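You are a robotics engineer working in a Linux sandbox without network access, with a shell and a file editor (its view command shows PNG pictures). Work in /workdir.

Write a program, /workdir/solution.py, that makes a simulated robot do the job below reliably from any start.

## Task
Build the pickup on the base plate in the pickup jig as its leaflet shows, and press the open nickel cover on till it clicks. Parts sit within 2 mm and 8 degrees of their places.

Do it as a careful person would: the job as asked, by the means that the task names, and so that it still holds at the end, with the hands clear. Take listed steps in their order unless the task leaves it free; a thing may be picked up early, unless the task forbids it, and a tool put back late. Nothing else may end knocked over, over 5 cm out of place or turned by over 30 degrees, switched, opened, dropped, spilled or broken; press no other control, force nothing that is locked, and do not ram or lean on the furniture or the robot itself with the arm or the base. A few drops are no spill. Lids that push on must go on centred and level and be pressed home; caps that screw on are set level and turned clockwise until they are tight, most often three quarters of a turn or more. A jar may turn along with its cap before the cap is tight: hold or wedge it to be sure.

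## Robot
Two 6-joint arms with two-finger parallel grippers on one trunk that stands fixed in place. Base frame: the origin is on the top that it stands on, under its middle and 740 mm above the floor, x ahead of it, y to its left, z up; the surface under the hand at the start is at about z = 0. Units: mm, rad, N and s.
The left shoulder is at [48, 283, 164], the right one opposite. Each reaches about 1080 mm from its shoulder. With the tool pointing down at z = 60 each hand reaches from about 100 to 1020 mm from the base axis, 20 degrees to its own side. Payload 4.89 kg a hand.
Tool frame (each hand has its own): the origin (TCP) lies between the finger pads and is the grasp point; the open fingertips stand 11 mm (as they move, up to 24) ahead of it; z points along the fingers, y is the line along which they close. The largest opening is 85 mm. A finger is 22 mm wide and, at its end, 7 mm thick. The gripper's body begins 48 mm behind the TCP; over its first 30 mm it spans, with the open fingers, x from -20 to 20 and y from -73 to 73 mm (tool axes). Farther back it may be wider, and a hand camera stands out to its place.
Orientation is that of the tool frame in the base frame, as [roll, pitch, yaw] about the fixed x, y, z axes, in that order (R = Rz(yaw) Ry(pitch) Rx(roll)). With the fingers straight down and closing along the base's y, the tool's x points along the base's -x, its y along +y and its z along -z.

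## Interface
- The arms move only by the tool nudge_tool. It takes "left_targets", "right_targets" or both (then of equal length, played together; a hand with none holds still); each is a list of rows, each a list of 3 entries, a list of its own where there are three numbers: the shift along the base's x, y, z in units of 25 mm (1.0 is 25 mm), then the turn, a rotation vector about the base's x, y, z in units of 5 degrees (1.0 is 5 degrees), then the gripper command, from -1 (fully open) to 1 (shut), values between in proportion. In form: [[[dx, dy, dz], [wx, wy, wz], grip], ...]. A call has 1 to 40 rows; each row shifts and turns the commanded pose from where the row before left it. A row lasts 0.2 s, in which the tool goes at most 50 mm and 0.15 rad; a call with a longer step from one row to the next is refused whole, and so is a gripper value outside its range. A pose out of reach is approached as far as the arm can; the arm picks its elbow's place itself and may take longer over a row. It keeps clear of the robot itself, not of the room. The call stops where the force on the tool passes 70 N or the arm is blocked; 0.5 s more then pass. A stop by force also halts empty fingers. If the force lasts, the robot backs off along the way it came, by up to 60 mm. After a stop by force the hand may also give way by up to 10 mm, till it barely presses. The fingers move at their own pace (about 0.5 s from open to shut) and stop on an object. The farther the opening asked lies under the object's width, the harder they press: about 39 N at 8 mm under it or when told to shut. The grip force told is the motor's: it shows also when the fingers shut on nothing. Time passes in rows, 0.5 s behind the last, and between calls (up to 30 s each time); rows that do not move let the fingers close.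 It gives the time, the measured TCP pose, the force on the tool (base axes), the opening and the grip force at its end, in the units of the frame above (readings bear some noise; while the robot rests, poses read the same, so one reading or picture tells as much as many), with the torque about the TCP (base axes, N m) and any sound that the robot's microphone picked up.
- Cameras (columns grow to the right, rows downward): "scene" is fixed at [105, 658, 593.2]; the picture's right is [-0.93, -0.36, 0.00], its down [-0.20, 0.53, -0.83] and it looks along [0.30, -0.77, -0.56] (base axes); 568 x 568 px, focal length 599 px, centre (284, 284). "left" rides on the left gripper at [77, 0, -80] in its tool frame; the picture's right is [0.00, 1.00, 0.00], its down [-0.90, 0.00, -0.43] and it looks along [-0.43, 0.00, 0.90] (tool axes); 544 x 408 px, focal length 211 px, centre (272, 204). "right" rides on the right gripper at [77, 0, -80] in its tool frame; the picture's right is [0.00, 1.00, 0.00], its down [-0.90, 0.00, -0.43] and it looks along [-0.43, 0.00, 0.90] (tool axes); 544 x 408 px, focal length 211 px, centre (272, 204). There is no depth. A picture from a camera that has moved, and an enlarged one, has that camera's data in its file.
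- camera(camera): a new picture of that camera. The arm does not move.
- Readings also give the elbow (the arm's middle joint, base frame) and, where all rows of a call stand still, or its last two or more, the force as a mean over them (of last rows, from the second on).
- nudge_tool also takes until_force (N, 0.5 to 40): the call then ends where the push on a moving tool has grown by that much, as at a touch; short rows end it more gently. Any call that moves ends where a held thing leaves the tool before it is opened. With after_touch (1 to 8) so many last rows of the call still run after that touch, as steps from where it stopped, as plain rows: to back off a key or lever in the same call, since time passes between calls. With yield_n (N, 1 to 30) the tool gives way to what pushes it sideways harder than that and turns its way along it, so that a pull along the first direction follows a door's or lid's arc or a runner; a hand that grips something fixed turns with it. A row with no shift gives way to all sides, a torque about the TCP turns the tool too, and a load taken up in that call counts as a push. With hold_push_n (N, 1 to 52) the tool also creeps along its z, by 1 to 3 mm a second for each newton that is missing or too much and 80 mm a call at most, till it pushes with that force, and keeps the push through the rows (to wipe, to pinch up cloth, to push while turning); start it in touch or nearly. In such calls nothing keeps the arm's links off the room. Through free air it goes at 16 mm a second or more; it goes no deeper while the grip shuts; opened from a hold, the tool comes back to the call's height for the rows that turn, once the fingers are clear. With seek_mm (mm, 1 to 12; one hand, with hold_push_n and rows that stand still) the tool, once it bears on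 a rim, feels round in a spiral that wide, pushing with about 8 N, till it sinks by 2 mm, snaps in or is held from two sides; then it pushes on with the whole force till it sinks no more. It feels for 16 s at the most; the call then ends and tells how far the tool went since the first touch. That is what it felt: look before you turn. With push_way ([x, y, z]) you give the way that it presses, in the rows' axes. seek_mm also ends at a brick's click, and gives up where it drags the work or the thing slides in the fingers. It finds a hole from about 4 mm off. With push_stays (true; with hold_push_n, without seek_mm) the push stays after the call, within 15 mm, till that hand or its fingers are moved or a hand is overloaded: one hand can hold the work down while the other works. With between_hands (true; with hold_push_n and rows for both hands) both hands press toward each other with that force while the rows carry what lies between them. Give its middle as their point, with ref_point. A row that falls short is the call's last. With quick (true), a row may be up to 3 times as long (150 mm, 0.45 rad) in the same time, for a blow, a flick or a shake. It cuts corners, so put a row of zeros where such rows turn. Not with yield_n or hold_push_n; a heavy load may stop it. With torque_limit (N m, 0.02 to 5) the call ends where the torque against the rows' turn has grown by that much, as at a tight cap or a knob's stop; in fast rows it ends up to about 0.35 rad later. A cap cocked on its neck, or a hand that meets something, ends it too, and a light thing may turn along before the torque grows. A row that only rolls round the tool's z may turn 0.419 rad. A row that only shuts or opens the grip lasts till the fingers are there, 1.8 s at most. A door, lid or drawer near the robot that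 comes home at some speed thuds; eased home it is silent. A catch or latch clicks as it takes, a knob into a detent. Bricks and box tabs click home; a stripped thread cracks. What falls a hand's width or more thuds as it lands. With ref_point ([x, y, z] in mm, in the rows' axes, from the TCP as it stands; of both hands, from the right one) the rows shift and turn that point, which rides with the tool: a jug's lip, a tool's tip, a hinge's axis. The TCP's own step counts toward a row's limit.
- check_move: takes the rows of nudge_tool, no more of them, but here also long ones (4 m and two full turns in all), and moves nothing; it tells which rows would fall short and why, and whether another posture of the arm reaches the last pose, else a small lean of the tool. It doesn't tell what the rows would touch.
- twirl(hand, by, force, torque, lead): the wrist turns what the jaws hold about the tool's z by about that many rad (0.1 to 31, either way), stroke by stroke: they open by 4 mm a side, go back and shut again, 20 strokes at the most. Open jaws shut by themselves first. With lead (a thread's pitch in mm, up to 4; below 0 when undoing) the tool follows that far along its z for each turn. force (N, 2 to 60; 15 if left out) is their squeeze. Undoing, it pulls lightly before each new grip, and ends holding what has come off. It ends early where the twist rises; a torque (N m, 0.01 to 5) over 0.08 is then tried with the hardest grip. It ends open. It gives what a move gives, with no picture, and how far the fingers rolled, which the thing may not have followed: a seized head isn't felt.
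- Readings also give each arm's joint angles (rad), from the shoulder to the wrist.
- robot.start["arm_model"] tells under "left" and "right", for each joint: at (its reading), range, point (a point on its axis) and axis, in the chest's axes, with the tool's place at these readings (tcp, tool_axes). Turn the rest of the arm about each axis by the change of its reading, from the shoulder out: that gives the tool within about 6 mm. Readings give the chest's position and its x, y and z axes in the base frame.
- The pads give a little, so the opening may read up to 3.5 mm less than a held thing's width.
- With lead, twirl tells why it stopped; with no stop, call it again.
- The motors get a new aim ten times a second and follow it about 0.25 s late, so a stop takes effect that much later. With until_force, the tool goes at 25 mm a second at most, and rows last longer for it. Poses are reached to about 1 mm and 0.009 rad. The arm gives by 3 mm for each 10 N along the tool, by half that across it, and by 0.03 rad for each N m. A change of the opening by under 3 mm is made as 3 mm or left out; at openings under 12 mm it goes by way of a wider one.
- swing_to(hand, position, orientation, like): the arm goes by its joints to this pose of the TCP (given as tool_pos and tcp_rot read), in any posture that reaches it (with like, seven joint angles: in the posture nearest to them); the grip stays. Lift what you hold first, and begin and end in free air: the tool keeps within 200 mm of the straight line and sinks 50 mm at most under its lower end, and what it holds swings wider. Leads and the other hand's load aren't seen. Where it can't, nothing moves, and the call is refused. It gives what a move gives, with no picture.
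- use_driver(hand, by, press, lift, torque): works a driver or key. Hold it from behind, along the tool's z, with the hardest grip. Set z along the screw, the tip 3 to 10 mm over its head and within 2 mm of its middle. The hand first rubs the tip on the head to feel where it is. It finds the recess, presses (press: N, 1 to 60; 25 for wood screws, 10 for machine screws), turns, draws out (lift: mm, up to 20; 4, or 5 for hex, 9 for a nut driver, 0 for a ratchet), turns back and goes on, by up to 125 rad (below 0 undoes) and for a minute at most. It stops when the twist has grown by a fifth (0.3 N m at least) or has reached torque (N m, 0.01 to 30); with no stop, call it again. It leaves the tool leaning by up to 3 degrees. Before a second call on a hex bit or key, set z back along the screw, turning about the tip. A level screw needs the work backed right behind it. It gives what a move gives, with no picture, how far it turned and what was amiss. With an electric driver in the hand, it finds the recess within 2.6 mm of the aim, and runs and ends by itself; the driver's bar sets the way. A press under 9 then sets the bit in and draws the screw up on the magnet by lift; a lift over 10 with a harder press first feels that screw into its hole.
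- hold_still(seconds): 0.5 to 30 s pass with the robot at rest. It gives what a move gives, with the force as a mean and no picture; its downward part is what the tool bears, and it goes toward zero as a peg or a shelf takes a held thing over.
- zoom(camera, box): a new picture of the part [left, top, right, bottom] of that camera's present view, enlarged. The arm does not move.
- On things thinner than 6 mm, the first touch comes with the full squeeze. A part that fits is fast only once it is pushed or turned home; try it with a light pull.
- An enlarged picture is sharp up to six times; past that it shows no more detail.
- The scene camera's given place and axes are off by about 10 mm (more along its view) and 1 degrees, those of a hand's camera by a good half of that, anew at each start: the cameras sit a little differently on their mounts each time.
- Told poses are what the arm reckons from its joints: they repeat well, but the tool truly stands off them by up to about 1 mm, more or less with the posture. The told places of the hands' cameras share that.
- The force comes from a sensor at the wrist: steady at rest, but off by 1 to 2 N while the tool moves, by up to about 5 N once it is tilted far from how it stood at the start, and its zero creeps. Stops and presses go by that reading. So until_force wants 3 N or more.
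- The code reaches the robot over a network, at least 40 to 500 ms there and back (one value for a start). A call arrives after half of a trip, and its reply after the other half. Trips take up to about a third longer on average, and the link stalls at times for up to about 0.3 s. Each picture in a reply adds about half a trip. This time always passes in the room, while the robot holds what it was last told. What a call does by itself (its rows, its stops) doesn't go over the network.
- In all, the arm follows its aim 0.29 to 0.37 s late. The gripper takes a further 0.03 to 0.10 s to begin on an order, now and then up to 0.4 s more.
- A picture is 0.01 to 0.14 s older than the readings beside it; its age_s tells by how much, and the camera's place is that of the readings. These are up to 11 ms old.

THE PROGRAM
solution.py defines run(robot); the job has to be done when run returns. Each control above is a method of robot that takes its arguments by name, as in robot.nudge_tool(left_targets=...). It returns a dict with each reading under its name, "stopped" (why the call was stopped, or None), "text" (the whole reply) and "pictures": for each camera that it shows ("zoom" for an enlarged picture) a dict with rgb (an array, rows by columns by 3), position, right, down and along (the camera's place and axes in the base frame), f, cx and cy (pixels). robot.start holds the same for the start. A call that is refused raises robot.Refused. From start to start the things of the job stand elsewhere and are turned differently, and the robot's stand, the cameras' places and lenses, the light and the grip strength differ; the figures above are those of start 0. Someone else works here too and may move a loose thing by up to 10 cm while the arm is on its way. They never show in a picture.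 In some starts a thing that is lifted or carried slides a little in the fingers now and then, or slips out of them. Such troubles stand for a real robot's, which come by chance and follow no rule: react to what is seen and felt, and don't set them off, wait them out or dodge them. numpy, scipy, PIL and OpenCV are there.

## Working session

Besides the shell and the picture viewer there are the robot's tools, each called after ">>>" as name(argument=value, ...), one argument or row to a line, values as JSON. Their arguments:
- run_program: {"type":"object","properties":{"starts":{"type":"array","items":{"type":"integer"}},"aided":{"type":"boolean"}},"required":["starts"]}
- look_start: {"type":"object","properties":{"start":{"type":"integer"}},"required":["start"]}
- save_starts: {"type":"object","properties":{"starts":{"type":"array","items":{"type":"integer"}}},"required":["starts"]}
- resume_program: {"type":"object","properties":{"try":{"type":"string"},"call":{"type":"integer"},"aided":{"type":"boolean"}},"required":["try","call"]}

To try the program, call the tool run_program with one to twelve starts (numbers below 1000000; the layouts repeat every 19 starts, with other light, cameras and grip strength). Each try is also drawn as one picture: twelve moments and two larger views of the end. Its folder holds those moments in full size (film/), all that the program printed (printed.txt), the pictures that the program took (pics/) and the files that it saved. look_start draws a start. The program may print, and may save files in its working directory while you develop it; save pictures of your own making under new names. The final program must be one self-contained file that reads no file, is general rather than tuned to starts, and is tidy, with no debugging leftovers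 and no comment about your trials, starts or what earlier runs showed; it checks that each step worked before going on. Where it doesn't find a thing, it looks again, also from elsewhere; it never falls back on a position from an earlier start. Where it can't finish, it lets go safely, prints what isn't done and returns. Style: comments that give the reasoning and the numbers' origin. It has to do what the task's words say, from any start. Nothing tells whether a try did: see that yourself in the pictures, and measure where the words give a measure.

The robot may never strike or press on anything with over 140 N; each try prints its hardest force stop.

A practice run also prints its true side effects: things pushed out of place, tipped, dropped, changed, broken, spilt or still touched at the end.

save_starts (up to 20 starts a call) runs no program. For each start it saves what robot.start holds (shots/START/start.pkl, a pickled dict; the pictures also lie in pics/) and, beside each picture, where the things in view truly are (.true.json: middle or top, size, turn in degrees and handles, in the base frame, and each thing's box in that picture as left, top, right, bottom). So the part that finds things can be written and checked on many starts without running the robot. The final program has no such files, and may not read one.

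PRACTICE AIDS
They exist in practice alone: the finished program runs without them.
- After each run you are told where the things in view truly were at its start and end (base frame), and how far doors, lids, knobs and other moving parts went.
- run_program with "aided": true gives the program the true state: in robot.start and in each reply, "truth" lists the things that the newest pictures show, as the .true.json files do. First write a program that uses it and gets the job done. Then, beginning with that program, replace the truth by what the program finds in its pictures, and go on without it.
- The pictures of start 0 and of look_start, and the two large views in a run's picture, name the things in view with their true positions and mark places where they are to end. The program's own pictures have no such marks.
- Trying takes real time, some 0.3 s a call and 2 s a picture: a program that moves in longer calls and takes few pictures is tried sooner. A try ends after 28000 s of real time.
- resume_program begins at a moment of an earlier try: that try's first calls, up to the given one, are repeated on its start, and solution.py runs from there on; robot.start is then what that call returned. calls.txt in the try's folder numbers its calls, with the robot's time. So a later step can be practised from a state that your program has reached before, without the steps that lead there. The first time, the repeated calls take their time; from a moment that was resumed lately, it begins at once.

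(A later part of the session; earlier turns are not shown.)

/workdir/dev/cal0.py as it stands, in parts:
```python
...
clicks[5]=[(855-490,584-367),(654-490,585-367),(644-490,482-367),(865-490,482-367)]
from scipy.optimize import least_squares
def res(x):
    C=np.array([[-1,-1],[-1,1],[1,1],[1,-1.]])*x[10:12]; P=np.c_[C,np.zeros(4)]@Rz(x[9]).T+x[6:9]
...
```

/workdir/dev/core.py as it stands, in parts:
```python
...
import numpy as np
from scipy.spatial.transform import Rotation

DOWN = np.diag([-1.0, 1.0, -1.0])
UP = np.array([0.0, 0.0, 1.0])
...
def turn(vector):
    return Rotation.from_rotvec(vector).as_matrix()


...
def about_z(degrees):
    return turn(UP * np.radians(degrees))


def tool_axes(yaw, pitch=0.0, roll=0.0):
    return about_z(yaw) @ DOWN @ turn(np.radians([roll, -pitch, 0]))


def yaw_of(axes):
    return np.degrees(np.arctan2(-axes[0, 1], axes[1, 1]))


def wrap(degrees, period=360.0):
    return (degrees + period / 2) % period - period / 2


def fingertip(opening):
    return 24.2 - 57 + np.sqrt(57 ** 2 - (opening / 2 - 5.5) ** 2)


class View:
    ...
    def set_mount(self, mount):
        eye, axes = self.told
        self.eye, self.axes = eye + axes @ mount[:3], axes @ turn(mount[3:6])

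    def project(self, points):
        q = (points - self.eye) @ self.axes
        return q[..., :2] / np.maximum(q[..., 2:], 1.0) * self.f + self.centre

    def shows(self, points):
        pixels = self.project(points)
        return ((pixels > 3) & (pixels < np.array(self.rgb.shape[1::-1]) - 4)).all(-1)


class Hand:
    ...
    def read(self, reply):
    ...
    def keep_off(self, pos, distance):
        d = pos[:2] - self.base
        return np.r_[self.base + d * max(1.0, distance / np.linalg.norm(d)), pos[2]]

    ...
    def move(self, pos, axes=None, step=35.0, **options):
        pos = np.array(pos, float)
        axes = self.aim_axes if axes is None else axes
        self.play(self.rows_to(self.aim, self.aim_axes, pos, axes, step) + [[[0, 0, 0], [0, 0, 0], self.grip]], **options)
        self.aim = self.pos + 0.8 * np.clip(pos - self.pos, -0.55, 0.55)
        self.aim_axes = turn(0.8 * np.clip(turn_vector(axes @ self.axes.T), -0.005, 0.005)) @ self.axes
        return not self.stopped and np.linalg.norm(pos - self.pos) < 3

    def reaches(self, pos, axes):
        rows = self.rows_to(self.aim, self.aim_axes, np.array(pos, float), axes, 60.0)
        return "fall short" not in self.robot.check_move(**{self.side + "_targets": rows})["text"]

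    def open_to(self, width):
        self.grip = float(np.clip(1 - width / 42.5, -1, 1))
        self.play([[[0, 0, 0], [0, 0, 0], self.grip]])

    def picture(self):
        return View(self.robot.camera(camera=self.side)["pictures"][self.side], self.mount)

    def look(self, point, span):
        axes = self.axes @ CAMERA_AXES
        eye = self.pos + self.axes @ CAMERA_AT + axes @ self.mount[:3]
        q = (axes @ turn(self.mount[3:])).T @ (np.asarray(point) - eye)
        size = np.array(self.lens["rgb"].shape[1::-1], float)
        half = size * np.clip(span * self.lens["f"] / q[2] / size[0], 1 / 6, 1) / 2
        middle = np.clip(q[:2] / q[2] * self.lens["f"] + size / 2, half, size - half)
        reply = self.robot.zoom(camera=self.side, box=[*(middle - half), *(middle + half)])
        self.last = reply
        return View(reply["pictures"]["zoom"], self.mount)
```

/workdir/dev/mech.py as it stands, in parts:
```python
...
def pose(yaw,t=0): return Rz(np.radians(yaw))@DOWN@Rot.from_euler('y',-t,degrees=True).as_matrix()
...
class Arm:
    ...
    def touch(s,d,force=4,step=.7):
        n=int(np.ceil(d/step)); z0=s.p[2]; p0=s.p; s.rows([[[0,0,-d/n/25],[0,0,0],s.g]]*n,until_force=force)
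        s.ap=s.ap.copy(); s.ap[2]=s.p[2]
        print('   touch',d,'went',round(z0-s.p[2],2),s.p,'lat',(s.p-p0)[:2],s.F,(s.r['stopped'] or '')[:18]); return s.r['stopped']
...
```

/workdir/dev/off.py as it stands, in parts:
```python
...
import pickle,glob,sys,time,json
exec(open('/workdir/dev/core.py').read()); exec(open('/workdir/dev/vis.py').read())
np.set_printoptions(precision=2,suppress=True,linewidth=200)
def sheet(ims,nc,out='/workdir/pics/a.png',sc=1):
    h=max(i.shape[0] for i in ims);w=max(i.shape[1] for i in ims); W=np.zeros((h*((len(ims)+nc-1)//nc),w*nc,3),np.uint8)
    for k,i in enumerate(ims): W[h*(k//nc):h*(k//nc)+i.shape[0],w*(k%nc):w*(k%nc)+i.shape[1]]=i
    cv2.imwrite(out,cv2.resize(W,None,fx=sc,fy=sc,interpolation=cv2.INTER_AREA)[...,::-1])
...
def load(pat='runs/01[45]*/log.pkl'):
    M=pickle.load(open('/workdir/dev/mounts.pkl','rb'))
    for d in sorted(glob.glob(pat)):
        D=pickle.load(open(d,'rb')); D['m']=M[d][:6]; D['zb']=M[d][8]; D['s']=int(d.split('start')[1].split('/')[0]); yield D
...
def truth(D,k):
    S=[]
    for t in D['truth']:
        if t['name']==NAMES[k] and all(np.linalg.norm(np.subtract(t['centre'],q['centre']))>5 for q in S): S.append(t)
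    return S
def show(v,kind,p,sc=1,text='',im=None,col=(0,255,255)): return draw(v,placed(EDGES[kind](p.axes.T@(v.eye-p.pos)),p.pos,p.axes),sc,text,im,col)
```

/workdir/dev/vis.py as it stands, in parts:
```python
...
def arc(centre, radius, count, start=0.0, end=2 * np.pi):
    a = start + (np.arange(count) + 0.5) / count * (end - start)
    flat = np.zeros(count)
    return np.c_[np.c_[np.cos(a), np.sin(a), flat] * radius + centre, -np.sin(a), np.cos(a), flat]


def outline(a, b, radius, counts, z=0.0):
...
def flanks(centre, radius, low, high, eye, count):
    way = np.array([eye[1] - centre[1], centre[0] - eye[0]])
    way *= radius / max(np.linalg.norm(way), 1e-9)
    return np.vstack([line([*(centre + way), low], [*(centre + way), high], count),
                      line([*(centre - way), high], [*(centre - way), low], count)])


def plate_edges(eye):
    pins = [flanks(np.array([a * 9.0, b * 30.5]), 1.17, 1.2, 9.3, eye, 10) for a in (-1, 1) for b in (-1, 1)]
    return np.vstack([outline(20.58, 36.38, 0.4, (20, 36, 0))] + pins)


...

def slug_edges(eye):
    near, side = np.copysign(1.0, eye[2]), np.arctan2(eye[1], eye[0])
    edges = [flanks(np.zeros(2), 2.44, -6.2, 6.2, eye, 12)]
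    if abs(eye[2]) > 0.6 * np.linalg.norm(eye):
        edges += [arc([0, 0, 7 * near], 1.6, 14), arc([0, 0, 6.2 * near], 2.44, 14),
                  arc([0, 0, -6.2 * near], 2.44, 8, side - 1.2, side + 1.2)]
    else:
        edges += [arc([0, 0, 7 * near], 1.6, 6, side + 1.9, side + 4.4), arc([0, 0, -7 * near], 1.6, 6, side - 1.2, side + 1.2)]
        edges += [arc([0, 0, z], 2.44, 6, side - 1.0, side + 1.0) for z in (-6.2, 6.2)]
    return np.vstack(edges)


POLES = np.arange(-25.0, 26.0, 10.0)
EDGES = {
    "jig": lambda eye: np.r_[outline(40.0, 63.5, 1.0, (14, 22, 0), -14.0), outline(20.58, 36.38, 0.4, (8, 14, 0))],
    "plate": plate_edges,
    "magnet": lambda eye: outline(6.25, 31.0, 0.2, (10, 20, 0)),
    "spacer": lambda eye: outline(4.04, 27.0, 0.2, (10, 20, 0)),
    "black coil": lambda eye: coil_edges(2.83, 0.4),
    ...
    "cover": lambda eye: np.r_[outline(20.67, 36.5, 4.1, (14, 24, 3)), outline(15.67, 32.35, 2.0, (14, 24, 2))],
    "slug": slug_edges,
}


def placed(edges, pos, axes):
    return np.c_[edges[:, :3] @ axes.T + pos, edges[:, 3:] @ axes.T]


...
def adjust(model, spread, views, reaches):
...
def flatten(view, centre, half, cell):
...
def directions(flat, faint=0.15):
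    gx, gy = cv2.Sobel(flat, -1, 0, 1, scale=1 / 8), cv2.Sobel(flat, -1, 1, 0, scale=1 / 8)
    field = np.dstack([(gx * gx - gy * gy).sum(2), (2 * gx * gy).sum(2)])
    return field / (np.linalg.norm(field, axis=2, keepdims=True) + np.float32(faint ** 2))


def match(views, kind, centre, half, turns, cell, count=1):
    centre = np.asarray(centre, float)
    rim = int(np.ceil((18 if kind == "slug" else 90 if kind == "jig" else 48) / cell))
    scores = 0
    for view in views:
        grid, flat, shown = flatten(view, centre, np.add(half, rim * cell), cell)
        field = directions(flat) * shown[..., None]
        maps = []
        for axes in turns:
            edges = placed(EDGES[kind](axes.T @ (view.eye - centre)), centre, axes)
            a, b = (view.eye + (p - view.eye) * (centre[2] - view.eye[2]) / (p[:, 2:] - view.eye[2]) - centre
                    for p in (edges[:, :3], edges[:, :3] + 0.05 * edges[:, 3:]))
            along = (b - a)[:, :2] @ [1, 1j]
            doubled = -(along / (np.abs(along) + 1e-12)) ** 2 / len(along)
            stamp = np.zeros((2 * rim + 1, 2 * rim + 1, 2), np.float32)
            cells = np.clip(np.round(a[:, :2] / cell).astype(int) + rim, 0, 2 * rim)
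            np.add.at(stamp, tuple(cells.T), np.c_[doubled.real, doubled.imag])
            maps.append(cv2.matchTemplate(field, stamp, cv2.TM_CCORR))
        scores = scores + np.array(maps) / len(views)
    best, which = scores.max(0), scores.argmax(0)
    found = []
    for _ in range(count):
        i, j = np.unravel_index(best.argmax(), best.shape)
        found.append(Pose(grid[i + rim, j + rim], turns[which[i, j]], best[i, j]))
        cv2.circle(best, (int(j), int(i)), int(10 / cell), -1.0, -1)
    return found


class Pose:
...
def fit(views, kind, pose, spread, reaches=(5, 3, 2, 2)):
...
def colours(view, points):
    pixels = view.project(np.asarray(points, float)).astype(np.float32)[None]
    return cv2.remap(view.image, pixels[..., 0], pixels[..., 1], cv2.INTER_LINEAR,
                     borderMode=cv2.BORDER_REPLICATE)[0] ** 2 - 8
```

```bash
cd /workdir
cat > /tmp/b.py <<'E'
exec(open('/workdir/dev/off.py').read())
for D in load():
    t=time.time(); F=[]; J=D['J']
    T=[np.array(q['centre']) for q in truth(D,'slug')]
    C=[np.array(q['centre']) for k in ('black coil','cream coil') for q in truth(D,k)]
    V=[View(l['pic'],D['m']) for l in D['log'] if l['tag'] in('survey','jig')]
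    z=D['zb']-26+7 if abs(D['zb'])>10 else D['zb']+7
    for x in np.arange(J[0]-260,J[0]+200,40):
        for y in np.arange(J[1]-360,J[1]+361,40):
            c=np.array([x,y,z])
            for v in V:
                if v.shows(c+np.array([[a,b,0] for a in (-20,20) for b in (-20,20)])).any():
                    F+=match([v],'slug',c,20,[np.eye(3)],.5,2)
    F.sort(key=lambda p:-p.score); G=[]
    for p in F:
        if all(np.linalg.norm(p.pos-q.pos)>6 for q in G): G.append(p)
        if len(G)>45: break
    H=[]
    for p in G:
        vs=[v for v in V if v.shows(p.pos+[[-10,-10,0],[10,10,0],[10,-10,0],[-10,10,0]]).all()]
        if not vs: continue
        q=match(vs,'slug',p.pos,2.5,[np.eye(3)],.35)[0]; q.n=len(vs); H.append(q)
    H=[p for p in H if min(np.linalg.norm((p.pos-c)[:2]) for c in C)>33 or min(np.linalg.norm((p.pos-c)[:2]) for c in T)<4]
    H.sort(key=lambda p:-p.score)
    print(D['s'],len(T),' '.join(('*%.2f/%d'%(p.score,p.n) if min(np.linalg.norm((p.pos-c)[:2]) for c in T)<4 else '%.2f/%d(%d,%d)'%(p.score,p.n,*(p.pos-J)[:2])) for p in H[:9]),'%.1fs'%(time.time()-t))
E
python /tmp/b.py
```

```text
19 6 *0.93/1 0.74/1(14,-203) *0.72/2 0.72/1(4,-189) *0.72/3 0.68/1(-24,321) 0.67/2(-34,57) *0.67/3 0.67/1(-36,-189) 4.1s
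20 6 *0.78/2 0.74/1(5,-188) 0.69/1(-34,-188) 0.68/2(-29,-4) 0.66/2(-30,12) 0.66/1(-26,380) 0.63/1(-28,325) *0.61/2 0.59/1(-15,314) 4.1s
21 6 *0.78/2 *0.73/2 *0.70/2 *0.70/3 0.68/1(8,-189) 0.68/1(-18,319) 0.68/1(18,-203) 0.67/1(-31,-189) *0.66/3 3.8s
22 6 *0.95/1 *0.89/1 *0.80/2 0.76/1(15,-203) 0.72/1(-35,-189) 0.71/1(4,-189) *0.70/2 0.67/2(-31,11) 0.65/2(-33,56) 4.1s
23 6 *0.86/1 *0.81/4 *0.77/4 *0.74/2 *0.74/2 *0.67/3 0.66/2(-29,-6) 0.64/2(-31,-20) 0.63/2(-30,10) 4.5s
24 6 *0.89/1 *0.82/3 0.81/2(-34,-189) 0.77/2(5,-189) 0.74/2(16,-202) 0.66/1(-27,379) *0.65/1 0.64/1(-15,361) *0.63/1 4.5s
25 6 *0.94/1 *0.83/1 *0.82/1 0.75/1(17,-204) *0.72/2 0.71/1(-33,-190) 0.69/2(-29,10) *0.68/4 0.67/1(6,-190) 3.8s
26 6 *0.79/2 *0.77/5 *0.77/2 *0.76/4 0.72/2(6,-188) *0.71/4 0.71/2(-33,-188) *0.70/4 0.69/2(-29,11) 4.2s
27 6 *0.76/7 0.72/2(4,-188) 0.70/1(-29,379) *0.68/6 0.68/2(-34,-188) *0.66/3 *0.66/2 0.63/1(-16,313) 0.60/1(-16,373) 4.8s
28 6 *0.90/1 *0.74/2 *0.73/4 *0.72/1 *0.72/2 *0.70/5 0.66/2(-29,-4) 0.65/1(-34,-187) 0.65/1(5,-187) 4.0s
29 6 *0.89/2 *0.86/3 *0.80/2 *0.78/2 *0.76/1 0.73/2(-29,-5) 0.71/2(-30,11) 0.71/2(-30,-20) 0.68/1(-27,332) 3.8s
30 6 *0.85/2 *0.85/3 *0.80/5 *0.78/2 0.73/1(-28,332) *0.73/1 0.71/2(-29,-6) 0.70/2(-30,-20) 0.69/2(-30,10) 3.8s
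31 6 *0.87/1 *0.75/3 0.71/2(-29,-5) *0.70/2 0.69/1(6,-189) *0.68/2 0.67/2(-30,11) 0.66/1(-33,-188) 0.66/1(18,-203) 4.0s
32 6 *0.87/3 *0.86/2 *0.86/4 *0.83/2 *0.78/3 *0.76/2 0.72/1(8,-187) 0.68/2(-27,-4) 0.66/2(-30,57) 4.0s
33 6 *0.87/1 *0.85/2 *0.80/2 *0.74/3 0.67/1(6,-189) 0.64/1(-29,333) 0.64/2(-29,-5) 0.64/1(-34,-189) 0.63/2(-32,55) 4.1s
34 6 *0.76/4 *0.74/4 0.72/1(6,-189) 0.72/1(-33,-189) *0.72/3 *0.70/3 0.65/2(-31,56) 0.63/1(17,-202) 0.61/1(-33,324) 4.3s
35 6 *0.86/2 *0.84/5 *0.81/3 *0.78/2 *0.72/3 0.70/1(5,-188) 0.69/2(-32,56) *0.68/1 0.67/2(-29,-5) 3.6s
36 6 *0.90/1 *0.77/4 *0.75/2 *0.72/3 0.72/2(-32,56) 0.69/2(-30,11) 0.68/2(-29,-5) 0.68/1(5,-189) *0.66/3 3.8s
37 6 *0.85/3 *0.83/3 *0.79/4 *0.75/4 *0.73/2 0.72/1(5,-189) 0.66/2(-30,11) 0.66/1(-34,-189) 0.65/1(-27,333) 4.1s
39 6 0.81/1(5,-187) 0.79/1(-34,-187) *0.75/4 *0.74/5 *0.72/2 0.72/2(-30,12) *0.70/2 0.67/2(-29,-4) 0.64/2(-32,57) 4.2s
42 6 *0.85/3 *0.82/2 *0.79/1 0.76/1(6,-189) *0.75/4 0.73/2(-29,11) *0.70/2 0.66/1(-28,333) 0.66/2(-70,188) 4.1s
47 6 *0.92/1 *0.89/1 *0.80/3 *0.75/1 *0.73/2 0.70/2(-29,-4) 0.68/1(5,-187) 0.65/2(-30,12) *0.64/5 3.5s
```

```bash
cd /workdir && cat > /tmp/c.py <<'E'
exec(open('/workdir/dev/off.py').read())
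ims=[]
for D in load():
    L=D['log']; out=[]
    z=D['zb']-26+7 if abs(D['zb'])>10 else D['zb']+7
    T=[np.array(q['centre']) for q in truth(D,'slug')]
    for i,l in enumerate(L):
        if l['tag']=='top pole slug' and i+1<len(L) and L[i+1]['tag']=='near pole slug':
            a,b=View(l['pic'],D['m']),View(L[i+1]['pic'],D['m'])
            c=min(T,key=lambda c:np.linalg.norm((c-L[i+1]['pos'])[:2])); c=np.r_[c[:2],z]
            p=match([b],'slug',c,5,[np.eye(3)],.15)[0]
            pa=match([a],'slug',c,5,[np.eye(3)],.25)[0]
            f=fit([b],'slug',p,[1,1,0,0,0,0],(4,3,2))
            g=fit([a,b],'slug',p,[1,1,1,.05,.05,0],(4,3,2))
            out.append('%.2f %.2f d%.1f q%.2f t%.0f'%(pa.score,p.score,np.linalg.norm(p.pos-pa.pos),f.score,np.degrees(np.arccos(g.axes[2,2]))))
            if D['s'] in(19,23,25,27,30,39): ims.append(show(b,'slug',f,1,out[-1])[:,130:410].copy()); cv2.putText(ims[-1],out[-1],(2,14),0,.5,(0,255,0))
    print(D['s'],' | '.join(out))
sheet(ims,9,sc=.55)
E
python /tmp/c.py
```

```text
19 0.93 0.92 d0.7 q0.91 t0 | 0.89 0.92 d0.9 q0.95 t0 | 0.92 0.92 d0.6 q0.93 t0 | 0.91 0.91 d1.0 q0.90 t0 | 0.86 0.93 d1.0 q0.97 t0 | 0.91 0.93 d1.1 q0.96 t0
20 0.89 0.92 d0.4 q0.94 t0 | 0.86 0.89 d0.6 q0.90 t0 | 0.95 0.96 d0.6 q0.96 t0 | 0.87 0.87 d0.6 q0.92 t0
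21 0.90 0.92 d0.2 q0.93 t0 | 0.88 0.91 d0.1 q0.94 t0 | 0.88 0.91 d0.5 q0.89 t0 | 0.87 0.93 d0.4 q0.91 t0 | 0.90 0.92 d0.3 q0.92 t0 | 0.90 0.89 d0.2 q0.92 t0
22 0.93 0.89 d0.4 q0.89 t0 | 0.87 0.91 d0.6 q0.90 t0 | 0.92 0.92 d0.4 q0.88 t0 | 0.91 0.89 d0.4 q0.88 t0 | 0.91 0.90 d0.5 q0.88 t0 | 0.89 0.89 d0.5 q0.87 t0
23 0.95 0.88 d0.5 q0.92 t0 | 0.92 0.94 d0.6 q0.93 t0 | 0.93 0.93 d0.7 q0.93 t0 | 0.93 0.93 d0.6 q0.95 t0 | 0.93 0.91 d0.7 q0.89 t0 | 0.88 0.90 d0.6 q0.90 t0
24 0.75 0.92 d0.4 q0.94 t0 | 0.72 0.92 d0.6 q0.92 t0 | 0.61 0.89 d0.3 q0.91 t0 | 0.70 0.92 d0.2 q0.90 t0 | 0.71 0.95 d1.0 q0.87 t0 | 0.75 0.93 d0.5 q0.89 t0
25 0.93 0.89 d0.8 q0.90 t1 | 0.93 0.88 d0.9 q0.86 t0 | 0.92 0.91 d0.5 q0.90 t0 | 0.93 0.94 d0.9 q0.97 t0 | 0.92 0.91 d0.7 q0.88 t0
26 0.95 0.93 d0.8 q0.95 t0 | 0.94 0.93 d0.5 q0.97 t0 | 0.96 0.94 d0.8 q0.96 t0 | 0.93 0.91 d0.9 q0.93 t0 | 0.98 0.90 d0.6 q0.94 t0 | 0.96 0.90 d0.5 q0.94 t0
27 0.47 0.21 d1.7 q0.17 t0 | 0.89 0.95 d0.4 q0.98 t0 | 0.94 0.95 d0.1 q0.99 t0 | 0.93 0.94 d0.3 q0.93 t0 | 0.55 0.11 d9.5 q0.08 t1 | 0.92 0.95 d0.6 q0.97 t0
28 0.90 0.90 d0.9 q0.92 t0 | 0.89 0.91 d1.0 q0.94 t0 | 0.00 0.00 d0.1 q0.00 t0 | 0.86 0.89 d0.5 q0.94 t0 | 0.87 0.90 d0.6 q0.93 t0 | 0.91 0.95 d0.5 q0.95 t0
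29 0.95 0.94 d0.8 q0.93 t0 | 0.95 0.95 d0.3 q0.95 t0 | 0.96 0.93 d0.5 q0.92 t0 | 0.91 0.94 d0.2 q0.95 t0 | 0.84 0.92 d0.4 q0.90 t0 | 0.83 0.94 d0.5 q0.94 t0
30 0.97 0.94 d0.6 q0.95 t0 | 0.96 0.95 d0.6 q0.94 t0 | 0.96 0.94 d0.6 q0.93 t0 | 0.93 0.95 d0.8 q0.94 t0 | 0.78 0.97 d0.3 q0.97 t0 | 0.87 0.93 d0.6 q0.94 t0
31 0.96 0.96 d1.0 q0.93 t1 | 0.95 0.96 d1.0 q0.95 t1 | 0.90 0.93 d0.7 q0.92 t0 | 0.94 0.94 d1.0 q0.93 t0 | 0.90 0.93 d0.9 q0.95 t0 | 0.88 0.94 d0.8 q0.92 t0
32 0.91 0.94 d0.2 q0.95 t0 | 0.95 0.91 d0.7 q0.92 t0 | 0.90 0.91 d0.4 q0.92 t0 | 0.92 0.93 d0.4 q0.92 t0 | 0.91 0.89 d0.6 q0.89 t0 | 0.96 0.94 d0.7 q0.94 t0
33 0.95 0.91 d0.2 q0.92 t0 | 0.83 0.96 d0.3 q0.95 t0 | 0.91 0.96 d0.1 q0.95 t0 | 0.90 0.94 d0.4 q0.97 t0 | 0.81 0.94 d0.2 q0.92 t0 | 0.75 0.95 d0.4 q0.94 t0
34 0.96 0.93 d0.2 q0.94 t0 | 0.89 0.93 d0.1 q0.88 t0 | 0.94 0.92 d0.4 q0.89 t0 | 0.93 0.92 d0.4 q0.90 t0 | 0.95 0.94 d0.2 q0.93 t0 | 0.90 0.94 d0.2 q0.89 t0
35 0.91 0.89 d0.8 q0.93 t0 | 0.92 0.95 d0.6 q0.98 t0 | 0.95 0.93 d1.2 q0.93 t0 | 0.93 0.92 d1.1 q0.96 t0 | 0.96 0.94 d0.6 q0.94 t0 | 0.84 0.94 d1.1 q0.93 t0
36 0.95 0.91 d0.7 q0.92 t0 | 0.95 0.92 d1.0 q0.93 t0 | 0.93 0.92 d0.9 q0.89 t0 | 0.95 0.91 d1.0 q0.89 t0 | 0.93 0.92 d0.8 q0.92 t0 | 0.87 0.94 d0.7 q0.92 t0
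37 0.96 0.91 d0.8 q0.87 t0 | 0.95 0.90 d0.8 q0.88 t0 | 0.91 0.86 d1.0 q0.89 t0 | 0.94 0.91 d0.6 q0.90 t0 | 0.89 0.95 d0.9 q0.89 t0 | 0.85 0.90 d0.9 q0.89 t0
39 0.91 0.88 d1.0 q0.92 t0 | 0.93 0.87 d0.8 q0.90 t0 | 0.95 0.95 d1.0 q0.95 t0 | 0.93 0.90 d0.6 q0.90 t0
42 0.95 0.90 d1.1 q0.92 t0 | 0.92 0.90 d1.2 q0.92 t0 | 0.91 0.93 d0.7 q0.90 t0 | 0.95 0.93 d1.0 q0.90 t0 | 0.95 0.91 d0.8 q0.92 t0 | 0.86 0.88 d1.2 q0.90 t0
47 0.96 0.90 d1.2 q0.94 t0 | 0.96 0.88 d0.6 q0.93 t0 | 0.95 0.91 d0.7 q0.93 t0 | 0.88 0.90 d0.8 q0.93 t0 | 0.89 0.89 d1.1 q0.90 t1 | 0.89 0.93 d0.6 q0.93 t0
```

View /workdir/pics/a.png

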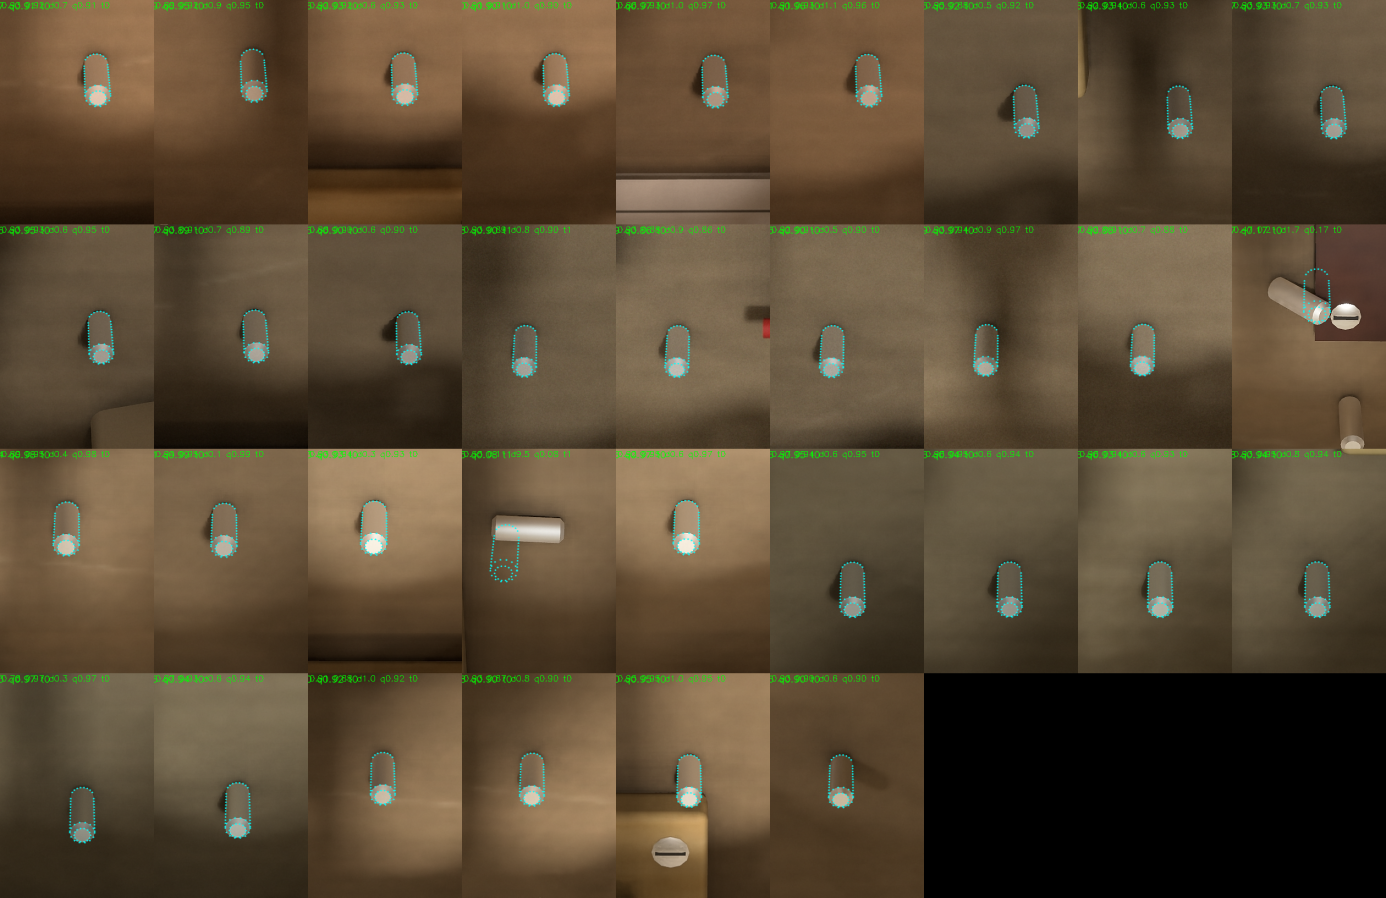

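```bash
cd /workdir && python - <<'E'
s=open('dev/vis.py').read()
a=s.index('def slug_edges'); b=s.index('POLES =')
s=s[:a]+'''def slug_edges(eye):
    eye = eye + 7 * UP
    near, side = np.copysign(1.0, eye[2]), np.arctan2(eye[1], eye[0])
    edges = [flanks(np.zeros(2), 2.44, -6.2, 6.2, eye, 12)]
    if abs(eye[2]) > 0.6 * np.linalg.norm(eye):
        edges += [arc([0, 0, 7 * near], 1.6, 14), arc([0, 0, 6.2 * near], 2.44, 14),
                  arc([0, 0, -6.2 * near], 2.44, 8, side - 1.2, side + 1.2)]
    else:
        edges += [arc([0, 0, 7 * near], 1.6, 6, side + 1.9, side + 4.4), arc([0, 0, -7 * near], 1.6, 6, side - 1.2, side + 1.2)]
        edges += [arc([0, 0, z], 2.44, 6, side - 1.0, side + 1.0) for z in (-6.2, 6.2)]
    return np.vstack(edges) - [0, 0, 7, 0, 0, 0]


'''+s[b:]
s=s.replace('''    "plate": plate_edges,
''','''    "plate": plate_edges,
    "plate's free half": lambda eye: np.array([edge for edge in plate_edges(eye) if edge[0] < -2]),
''').replace('''    "slug": slug_edges,
''','''    "slug": slug_edges,
    "slug top": lambda eye: np.r_[arc([0, 0, 0], 1.6, 14), arc([0, 0, -0.8], 2.44, 14)],
''').replace('(18 if kind == "slug" else','(20 if "slug" in kind else')
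open('dev/vis.py','w').write(s)
s=open('dev/core.py').read()
s=s.replace("        self.last = reply\n","").replace("from scipy.spatial","from scipy.optimize import least_squares\nfrom scipy.spatial")
open('dev/core.py','w').write(s)
E
cat > dev/job.py <<'E'


SIZES = {"magnet": (6.25, 31.0, 4.0), "spacer": (4.0, 27.0, 4.0), "black coil": (8.87, 34.0, 11.0),
         "cream coil": (8.87, 34.0, 11.0), "cover": (20.67, 36.5, 17.1), "slug": (2.44, 2.44, 14.0)}
DEPTHS = {"magnet": 3.6, "spacer": 4.6, "black coil": 9.0, "cream coil": 9.0, "cover": 12.0, "slug": 5.5}
PLATE_TOP = 26.0
RACK_TOP = 14.0
TRAVEL = 95.0
CALIBRATION_POSES = ((0, 0, 0, 0, 130), (0, 0, 0, 70, 55), (0, 0, 0, 0, 55), (0, -25, 0, 0, 60), (0, 0, 22, 20, 60),
                     (0, 0, -22, 20, 60), (-90, 0, 0, 20, 55), (90, 0, 0, 20, 55), (180, 0, 0, 20, 55))


class Stuck(Exception):
    pass


class Retry(Exception):
    pass


def turns_near(axes, span, step):
    return [about_z(a) @ axes for a in np.arange(-span, span + 0.01, step)]


def turns_of(kind):
    return [np.eye(3)] if kind == "slug" else turns_near(np.eye(3), 88, 4)


def best(poses):
    return max(poses, key=lambda pose: pose.score)


def flat_distance(a, b):
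    return np.linalg.norm(np.subtract(a, b)[..., :2], axis=-1)


def blueness(rgb):
    return (rgb[..., 2] + 5) / (rgb[..., 0] + 5)


def clutter(view, kind, part, axes, offset, opening):
    u, v = np.meshgrid(np.arange(-13.0, 13.1), np.arange(-1.0, 12.1) + opening / 2)
    feet = np.vstack([np.c_[u.ravel() - offset, s * v.ravel(), 0 * u.ravel()] for s in (-1, 1)])
    feet = part.pos + feet @ (about_z(yaw_of(axes)) @ DOWN).T
    centre = part.pos - UP * 0.3 * SIZES[kind][2]
    _, flat, _ = flatten(view, centre, 64, 0.8)
    edges = np.linalg.norm(directions(flat, 0.3), axis=2)
    return edges[tuple(np.round((feet - centre)[:, :2] / 0.8 + 80).astype(int).T)].mean()


class Job:
    def __init__(self, robot):
        self.hands = [Hand(robot, side) for side in ("left", "right")]
        self.hand = self.plate = self.held = None
        self.views, self.guesses, self.surveys = [], {}, 0

    def set_up(self):
        self.plate = self.find_jig()
        self.hand, idle = sorted(self.hands, key=lambda h: abs(flat_distance(self.plate.pos, h.base) - 580) + (h.side == "right"))
        side = np.sign(idle.base[1])
        if not idle.move([-190, side * 850, 400], tool_axes(side * 90)):
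            raise Stuck("the idle arm did not get out of the way")
        if not any(self.calibrate() for _ in range(2)):
            raise Stuck("the hand camera could not be calibrated on the plate")
        self.bench = self.plate.pos[2] - PLATE_TOP

    def find_jig(self):
        for x, y in ((330, 200), (400, 480), (450, 120)):
            for hand in self.hands:
                hand.move(hand.keep_off(np.array([x, np.sign(hand.base[1]) * y, 400]), 330), DOWN)
            seen = [(guess, hand) for hand in self.hands for guess in match(
                [hand.picture()], "jig", [400, hand.pos[1], PLATE_TOP], [260, 480], turns_of("jig"), 2.0, 2)]
            for guess, hand in sorted(seen, key=lambda item: -item[0].score):
                view = hand.look(guess.pos, 345)
                jig = match([view], "jig", guess.pos, 30, turns_near(guess.axes, 6, 2), 1.0)[0]
                for half_turn in (0, 180):
                    jig.axes = jig.axes @ about_z(half_turn)
                    lead = colours(view, [jig.at(u, v, -5) for u in range(22, 36) for v in range(-66, -36, 2)])
                    if jig.score > 0.55 and np.mean(lead[:, 0] > 2 * lead[:, 1]) > 0.1:
                        return jig
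        raise Stuck("the pickup jig was not found")

    def calibrate(self):
        hand = self.hand
        hand.overlook(self.plate.pos, [*self.plate.pos[:2], 340])
        start = match([hand.look(self.plate.pos, 345)], "jig", self.plate.pos, 45, turns_near(self.plate.axes, 4, 1), 1.0)[0]
        corners = outline(20.58, 36.38, 0.4, (2, 2, 0))
        spread = np.array([5, 5, 5, 0.015, 0.015, 0.015, 20, 20, 5, 0.05])
        views, sightings, x = [], [], np.zeros(10)

        def plate(x):
            return start.pos + x[6:9], turn(UP * x[9]) @ start.axes

        def misses(x):
            for view in views:
                view.set_mount(x[:6])
            shape = placed(corners, *plate(x))[:, :3]
            return np.concatenate([(v.project(shape) - s).ravel() / 3 for v, s in zip(views, sightings)] + [x / spread])

        for yaw, pitch, roll, ahead, back in CALIBRATION_POSES:
            pos, axes = plate(x)
            tool = tool_axes(yaw, pitch, roll)
            if abs(wrap(yaw - hand.heading(pos))) > 160 or not self.go(pos + about_z(yaw) @ [ahead, 0, 0] - back * tool[:, 2], tool):
                continue
            view = hand.look(pos, 130)
            found = best(match([view], "plate", pos + UP * dz, 24, turns_near(axes, 2, 1), 0.4)[0] for dz in range(-9, 10, 3))
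            if found.score > 0.45:
                views.append(view)
                sightings.append(view.project(placed(corners, found.pos, found.axes)[:, :3]))
                x = least_squares(misses, x, loss="soft_l1", x_scale=spread).x
                hand.mount = x[:6]
        if len(views) < 6:
            return False

        def model(dx, view):
            view.set_mount((x + dx)[:6])
            pos, axes = plate(x + dx)
            return placed(plate_edges(axes.T @ (view.eye - pos)), pos, axes)

        dx, quality = adjust(model, spread, views, (5, 3, 2, 2))
        hand.mount, self.plate = (x + dx)[:6], Pose(*plate(x + dx), quality)
        return quality > 0.55

    def go(self, pos, axes):
        return self.hand.reaches(pos, axes) and self.hand.move(pos, axes)

    def rise(self):
        if self.hand.pos[2] < TRAVEL - 10:
            self.hand.move([*self.hand.aim[:2], TRAVEL], step=15)

    def travel(self, pos, axes):
        self.rise()
        return self.go([*pos[:2], TRAVEL], axes)

    def lower(self, pos, force=4.0, step=4.0):
        self.hand.move(pos, step=step, until_force=force)
        return self.hand.pos[2] - pos[2]

    def overlook(self, point, height, span, share=0.8):
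        self.rise()
        eye = self.plate.pos + share * (point - self.plate.pos)
        self.hand.overlook(point, [*eye[:2], height])
        return self.hand.look(point, span)

    def survey(self):
        self.hand.open_to(85)
        shift = np.array([[0, 0, 0], [-30, 50, 0], [-50, -50, 0]])[self.surveys % 3]
        tiles = [self.plate.pos + [x, way * y, -PLATE_TOP] + shift
                 for x, way in ((130, 1), (-20, -1), (-170, 1)) for y in (-240, 0, 240)]
        self.views = [(tile, self.overlook(tile, 360, 345, 0.6)) for tile in tiles]
        self.wood = np.median([blueness(view.rgb[::8, ::8].astype(float)) for _, view in self.views])
        self.guesses, self.surveys = {}, self.surveys + 1

    def on_paper(self, view, part, kind):
        ring = arc(part.pos, SIZES[kind][1] + 12, 36)[:, :3]
        return np.mean(blueness(colours(view, ring)) > 1.3 * self.wood) > 0.5

    def on_plate(self, pos):
        return (np.abs((pos - self.plate.pos) @ self.plate.axes)[:2] < [24, 40]).all()

    def tops(self, kind):
        return [self.bench + floor + SIZES[kind][2] for floor in ((RACK_TOP, 0) if kind in ("magnet", "spacer") else (0,))]

    def candidates(self, kind):
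        found = []
        for tile, view in self.views:
            for top in self.tops(kind):
                if kind == "slug":
                    spots = [tile + [x, y, 0] for x in range(-120, 121, 40) for y in range(-160, 161, 40)]
                    near = [p for spot in spots for p in match([view], kind, [*spot[:2], top], 20, turns_of(kind), 0.5, 2)]
                else:
                    near = match([view], kind, [*tile[:2], top], [110, 150], turns_of(kind), 1.0, 3)
                found += [p for p in near if p.score > 0.62 and not self.on_plate(p.pos) and not self.on_paper(view, p, kind)]
        distinct = []
        for part in sorted(found, key=lambda p: -p.score):
            if all(flat_distance(part.pos, other.pos) > (6 if kind == "slug" else 14) for other in distinct):
                distinct.append(part)
        return distinct[:30 if kind == "slug" else 4]

    def confirm(self, kind, guess):
        view = self.overlook(guess.pos, 280, 200)
        if kind == "slug":
            close = self.hand.look(guess.pos, 60)
            part = match([close], kind, guess.pos, 6, turns_of(kind), 0.25)[0]
            return (part, view) if part.score > 0.7 else None
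        part = match([view], kind, guess.pos, 12, turns_near(guess.axes, 6, 1.5), 0.5)[0]
        if "coil" in kind:
            holes, face = (colours(view, [part.at(u, v, 0) for v in POLES]).mean() for u in (0, 5.5))
            if (holes < 0.75 * face) != (kind == "cream coil"):
                return None
        return (part, view) if part.score > 0.72 else None

    def find(self, kind):
        for fresh in range(4):
            if fresh or not self.views:
                self.survey()
            if kind not in self.guesses:
                self.guesses[kind] = self.candidates(kind)
            while self.guesses[kind]:
                found = self.confirm(kind, self.guesses[kind].pop(0))
                if found:
                    return found
        raise Stuck("no %s was found" % kind)

    def measure(self, kind, part, shape=None, half=5.0, least=0.5):
        small = kind == "slug"
        view = self.hand.look(part.at(0, 0, -5 * small), 40 if small else 105)
        turns = [part.axes] if small else turns_near(part.axes, 4, 1)
        found = match([view], shape or kind, part.pos, half, turns, 0.15 if small else 0.3)[0]
        if found.score < least:
            return None
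        return fit([view], shape or kind, found, [1, 1, 0, 0, 0, 0 if small else 0.03], (4, 3, 2))

    def take(self, kind, part, view, offset):
        hand = self.hand
        across = kind == "magnet"
        width = 2 * SIZES[kind][0 if across else 1]
        opening = min(85, width + 9)
        heading = hand.heading(part.pos)
        yaws = np.arange(-90, 91, 15) if kind == "slug" else [wrap(yaw_of(part.axes) + 90 * across + a) for a in (0, 180)]
        yaws = [yaw for yaw in yaws if abs(wrap(yaw - heading)) < 155]
        costs = [clutter(view, kind, part, tool_axes(yaw), offset, opening) + abs(yaw) / 3000 + 0.2 * (abs(yaw) > 100) for yaw in yaws]
        axes = tool_axes(yaws[np.argmin(costs)])
        grip_at = np.array([offset, 0, fingertip(width - 1) - DEPTHS[kind]])
        pos = part.pos - axes @ grip_at
        if not self.travel(pos, axes):
            raise Retry("out of reach")
        hand.open_to(opening)
        above = DEPTHS[kind] + 9
        if self.lower(pos + UP * above) > 1.5:
            raise Retry("blocked")
        part = self.measure(kind, part, least=0.6)
        if not part:
            raise Retry("gone")
        if kind != "slug":
            axes = tool_axes(yaw_of(axes) + wrap(yaw_of(part.axes) - yaw_of(axes), 90))
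        pos = part.pos - axes @ grip_at
        hand.move(pos + UP * (above - 3), axes)
        if self.lower(pos, step=1.5) > 1.3:
            raise Retry("blocked")
        hand.open_to(width - 9)
        if abs(hand.width - width) > 2.5:
            raise Retry("missed")
        at = (part.pos - hand.pos) @ hand.axes * [1, 0, 1]
        self.held = kind, Pose(at, hand.axes.T @ about_z(yaw_of(hand.axes) + 90 * across))
        hand.move(hand.aim + UP * 8, step=3)

    def holding(self):
        kind, inner = self.held
        return Pose(self.hand.pos + self.hand.axes @ inner.pos, self.hand.axes @ inner.axes)

    def check_hold(self):
        hand, (kind, inner) = self.hand, self.held
        if min(abs(hand.width - 2 * half) for half in SIZES[kind][:2]) > 2.5:
            self.held = None
            raise Retry("slipped")
        part = self.holding()
        small = kind == "slug"
        view = hand.look(part.at(0, 0, -5 * small), 40 if small else 105)
        found = match([view], kind, part.pos, 4, [part.axes], 0.15 if small else 0.3)[0]
        seen = fit([view], kind, found, [1, 1, 0.1, 0, 0, 0] if small else [1, 1, 0.2, 0.01, 0.01, 0.02], (4, 3, 2))
        if seen.score > 0.4:
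            self.held = kind, Pose((seen.pos - hand.pos) @ hand.axes, hand.axes.T @ seen.axes)

    def tool_for(self, target):
        kind, inner = self.held
        yaw = wrap(yaw_of(target.axes), 180)
        if kind != "slug":
            yaw = yaw_of(target.axes) - yaw_of(DOWN @ inner.axes)
            heading = self.hand.heading(target.pos)
            yaw = heading + wrap(yaw - heading, 180) if kind == "magnet" else wrap(yaw, 180)
        axes = tool_axes(yaw)
        return target.pos - axes @ inner.pos, axes

    def seat(self, kind, place):
        base = self.coil if kind == "slug" else self.plate
        return Pose(base.at(*place), base.axes)

    def put(self, kind, place, entry, built):
        hand = self.hand
        height = SIZES[kind][2]
        for attempt in range(6):
            pos, axes = self.tool_for(self.seat(kind, place))
            side = pos - 30 * axes[:, 0] + UP * (entry + 16)
            if attempt == 0 and not self.travel(side, axes):
                raise Retry("out of reach")
            hand.move(side, axes, step=15)
            self.check_hold()
            if kind == "slug":
                self.coil = self.measure("cream coil", self.coil, half=2.5) or self.coil
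            else:
                self.plate = self.measure("plate", self.plate, "plate's free half" if built else None, 2.5, 0.4) or self.plate
            target = self.seat(kind, place)
            pos, axes = self.tool_for(target)
            hand.move(pos + UP * (entry + 8), axes, step=15)
            hand.move(pos + UP * (entry + 2), step=3)
            tip = self.held[1].at(0, 0, -height)
            aim = target.at(0, 0, -height) + np.r_[[(0, 0), (0, 0), (.7, 0), (-.7, 0), (0, .7), (0, -.7)][attempt], 0]
            for _ in range(3):
                miss = (aim - hand.pos - hand.axes @ tip) * [1, 1, 0]
                if np.linalg.norm(miss) < 0.25:
                    break
                if np.linalg.norm(miss) > 0.7:
                    hand.move(hand.aim + 0.7 * miss)
                else:
                    hand.move(hand.aim, turn(np.cross(miss, UP) / max(tip[2], 30)) @ hand.aim_axes)
            if self.press(kind, pos[2], entry):
                return
            hand.move([*hand.aim[:2], pos[2] + entry + 16], step=5)
        raise Stuck("the %s did not go into its place" % kind)

    def press(self, kind, z, entry):
        hand = self.hand
        if kind == "slug":
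            return self.lower([*hand.aim[:2], z + 6.5], 5, 0.6) < 2.0
        left = self.lower([*hand.aim[:2], z - 2.5], 6, 0.7) - 2.5
        if kind != "cover":
            return left < 1.8
        if left > 6:
            return False
        for force in (28, 38):
            self.lower(hand.aim - UP * 14, force, 0.7)
            if "snap" in hand.heard or "click" in hand.heard:
                return True
        return False

    def release(self):
        hand = self.hand
        hand.open_to(hand.width + (5.5 if self.held[0] == "spacer" else 8))
        self.held = None
        hand.move(hand.aim + UP * 20, step=5)

    def inspect(self, kind, place):
        hand = self.hand
        target = self.seat(kind, place)
        hand.move(np.r_[hand.aim[:2] - 30 * hand.axes[:2, 0], target.pos[2] + 45], step=15)
        part = self.measure(kind, target, "slug top" if kind == "slug" else None, 3.5, 0.4)
        if kind == "cream coil":
            self.coil = part or target
        return part

    def install(self, kind, place, entry, offset=0.0, built=False):
        for _ in range(8):
            try:
                part, view = self.find(kind)
                self.take(kind, part, view, offset)
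                self.put(kind, place, entry, built)
                self.release()
                self.inspect(kind, place)
                return
            except Retry:
                if self.held:
                    raise Stuck("the %s could not be carried" % kind)
                self.guesses.pop(kind, None)
                self.views = []
        raise Stuck("the %s could not be picked up" % kind)

    def build(self, to_do):
        self.set_up()
        far = np.sign(self.plate.axes[0, 0])
        self.install("magnet", (0, 0, 4), 3)
        for side in (-1, 1):
            self.install("spacer", (12.6 * side, 0, 4), 11, 10.0 * side * far)
        self.install("black coil", (9, 0, 15), 7)
        self.install("cream coil", (-9, 0, 15), 7, built=True)
        for v in POLES:
            self.install("slug", (0, v, 3), 11, 6.0)
        self.install("cover", (0, 0, 17.6), 18, built=True)
        self.rise()
        self.hand.open_to(85)
        self.overlook(self.plate.pos, 280, 130)


def run(robot):
    job = Job(robot)
    try:
        job.build([])
    except Stuck as reason:
        print("Not done:", reason)
E
cat > dev/log.py <<'E'


# ---------------- dev logger (not part of the final program) ----------------
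import pickle, functools, time, traceback
np.set_printoptions(precision=2, suppress=True, linewidth=220)
EV = []; ST = dict(n=0, depth=0, quiet=0, t=0, truth=None)
def _s(x):
    if isinstance(x, Pose):
        return 'P(%.2f %.2f %.2f y%.1f t%.1f s%.2f)' % (*x.pos, yaw_of(x.axes), np.degrees(np.arccos(min(1, abs(x.axes[2, 2])))), x.score)
    if isinstance(x, View): return 'V%d' % x.n
    if isinstance(x, np.ndarray) and x.shape == (3, 3): return 'R(y%.1f t%.1f)' % (yaw_of(x), np.degrees(np.arccos(min(1, abs(x[2, 2])))))
    if isinstance(x, (list, tuple, np.ndarray)): return '[' + ' '.join(_s(a) for a in list(x)[:12]) + ']'
    if isinstance(x, (float, np.floating)): return '%.2f' % x
    if hasattr(x, '__dict__'): return type(x).__name__
    return str(x)
LINES = []
def say(*a): LINES.append('%4d %s%s' % (ST['n'], ' ' * ST['depth'], ' '.join(map(str, a))))
class Spy:
    def __init__(s, r): s.r = r; s.start = r.start; s.Refused = r.Refused
    def __getattr__(s, k):
        def f(**kw):
            ST['n'] += 1; r = getattr(s.r, k)(**kw); ST['t'] = r.get('time', ST['t'])
            if r.get('heard') or (r.get('stopped') and 'until_force' not in kw) or 'left the tool' in str(r.get('stopped')): say('!!', r.get('heard'), r.get('stopped'))
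            if k == 'check_move' and 'fall short' in r['text']: say('!!', r['text'][:200])
            if r.get('truth'): EV.append(('truth', ST['n'], r['truth']))
            return r
        return f
_vi = View.__init__
def _init(s, picture, mount=np.zeros(6)):
    _vi(s, picture, mount); s.n = ST['n']; h = ST['job'].hand
    EV.append(('view', s.n, dict({k: v for k, v in picture.items() if k != 'rgb'}, mount=np.array(mount), tool=h and (h.pos, h.axes, h.width))))
View.__init__ = _init
def wrapm(cls, name, pre=False, quiet=False, state=False):
    f = getattr(cls, name)
    def g(s, *a, **k):
        if pre: say('>', name, _s(a), 't=%d' % ST['t'])
        ST['depth'] += 1; ST['quiet'] += quiet
        try: r = f(s, *a, **k)
        except Exception as e:
            if pre: say('X', name, repr(e))
            raise
        finally: ST['depth'] -= 1; ST['quiet'] -= quiet
        h = s if cls is Hand else s.hand
        if not ST['quiet'] and (not pre or r is not None):
            say(name, '' if pre else _s(a), '->', _s(r), *(['at', _s(h.pos), 'F', _s(h.force), 'w', h.width, 'STOP' * bool(h.stopped)] if state else []))
        return r
    setattr(cls, name, g)
for n, o in dict(install='p', take='p', put='p', calibrate='q', find_jig='q', survey='pq', candidates='q', confirm='', lower='s', press='', check_hold='p', inspect='p',
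                 set_down='p', stand_up='p', lay_down='p', free_spot='q', relocate='p', fetch='p', grasp='p', line_up='s', tumbled='q', let_go='p', fallen='q', pinch='p', right='p', feel='s', final_check='p').items():
    if hasattr(Job, n): wrapm(Job, n, 'p' in o, 'q' in o, 's' in o)
wrapm(Hand, 'open_to', state=True)
_match, _fit, _clutter = match, fit, clutter
def match(views, kind, centre, *a, **k):
    r = _match(views, kind, centre, *a, **k)
    if not ST['quiet']: ST['m'] = 'match %s d%s s%.2f' % (kind, _s(r[0].pos - centre), r[0].score); say(ST['m'])
    return r
def fit(views, kind, pose, *a, **k):
    r = _fit(views, kind, pose, *a, **k); EV.append(('fit', [v.n for v in views], kind, r.pos, r.axes, r.score))
    if not ST['quiet']:
        if LINES[-1].endswith(ST.get('m', '#')): LINES[-1] += ' fit ' + _s(r)
        else: say('fit', kind, _s(r))
    return r
_ji = Job.__init__
def _jinit(s, robot): _ji(s, robot); ST['job'] = s
Job.__init__ = _jinit
_run = run
def run(robot):
    import builtins, io, contextlib
    out = io.StringIO()
    try:
        with contextlib.redirect_stdout(out): _run(Spy(robot))
    except Exception: out.write(traceback.format_exc())
    j = ST['job']; say('END t=%d' % ST['t'], out.getvalue(), 'mount', j.hand and j.hand.mount * [1, 1, 1, 1e3, 1e3, 1e3], _s(j.plate))
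    open('log.txt', 'w').write('\n'.join(LINES) + '\n'); pickle.dump(EV, open('ev.pkl', 'wb'))
    print(out.getvalue()[-600:], 'calls', ST['n'], 't', ST['t'], 'retries', sum(' X ' in l for l in LINES))
E
cat > dev/mk.sh <<'E'
#!/bin/sh
cd /workdir && cat dev/core.py dev/vis.py dev/job.py dev/log.py > solution.py && python -m pyflakes solution.py 2>/dev/null; python -c "import solution"
E
chmod +x dev/mk.sh; dev/mk.sh; ls runs/014_start19/pics | head -8; head -5 runs/014_start19/calls.txt; df -h /workdir | tail -1
python - <<'E'
exec(open('/workdir/dev/off.py').read())
for D in load():
    m=truth(D,'magnet')[0]; print(D['s'],[round(s['centre'][0]-m['centre'][0]) for s in truth(D,'spacer')],round(m['centre'][1]-D['J'][1]-150),round(m['yaw']+90),end=' | ')
E
```

```text
000_left.json
000_left.png
000_right.json
000_right.png
000_scene.json
000_scene.png
003_left.json
003_left.png
1 2.1 s nudge_tool
2 4.7 s nudge_tool
3 4.7 s camera
4 4.8 s camera
5 4.9 s camera
/dev/vda        252G  2.9G   79G   4% /
19 [-28, 56] 8 -2 | 20 [-51, 33] -2 -7 | 21 [-45, 35] 6 -1 | 22 [-51, 33] 5 0 | 23 [-42, 40] 0 0 | 24 [-37, 39] -5 -1 | 25 [-40, 38] 3 0 | 26 [-45, 39] -1 9 | 27 [-29, 55] 2 0 | 28 [-42, 42] 0 0 | 29 [-29, 55] -6 6 | 30 [-35, 49] 6 3 | 31 [-34, 29] -9 0 | 32 [-32, 52] -8 -4 | 33 [-35, 49] 2 11 | 34 [-44, 40] 5 0 | 35 [-44, 40] 5 4 | 36 [-31, 52] 4 0 | 37 [-48, 35] -2 11 | 39 [-51, 33] -2 -7 | 42 [-42, 40] 0 0 | 47 [-42, 42] 0 0 | 
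```

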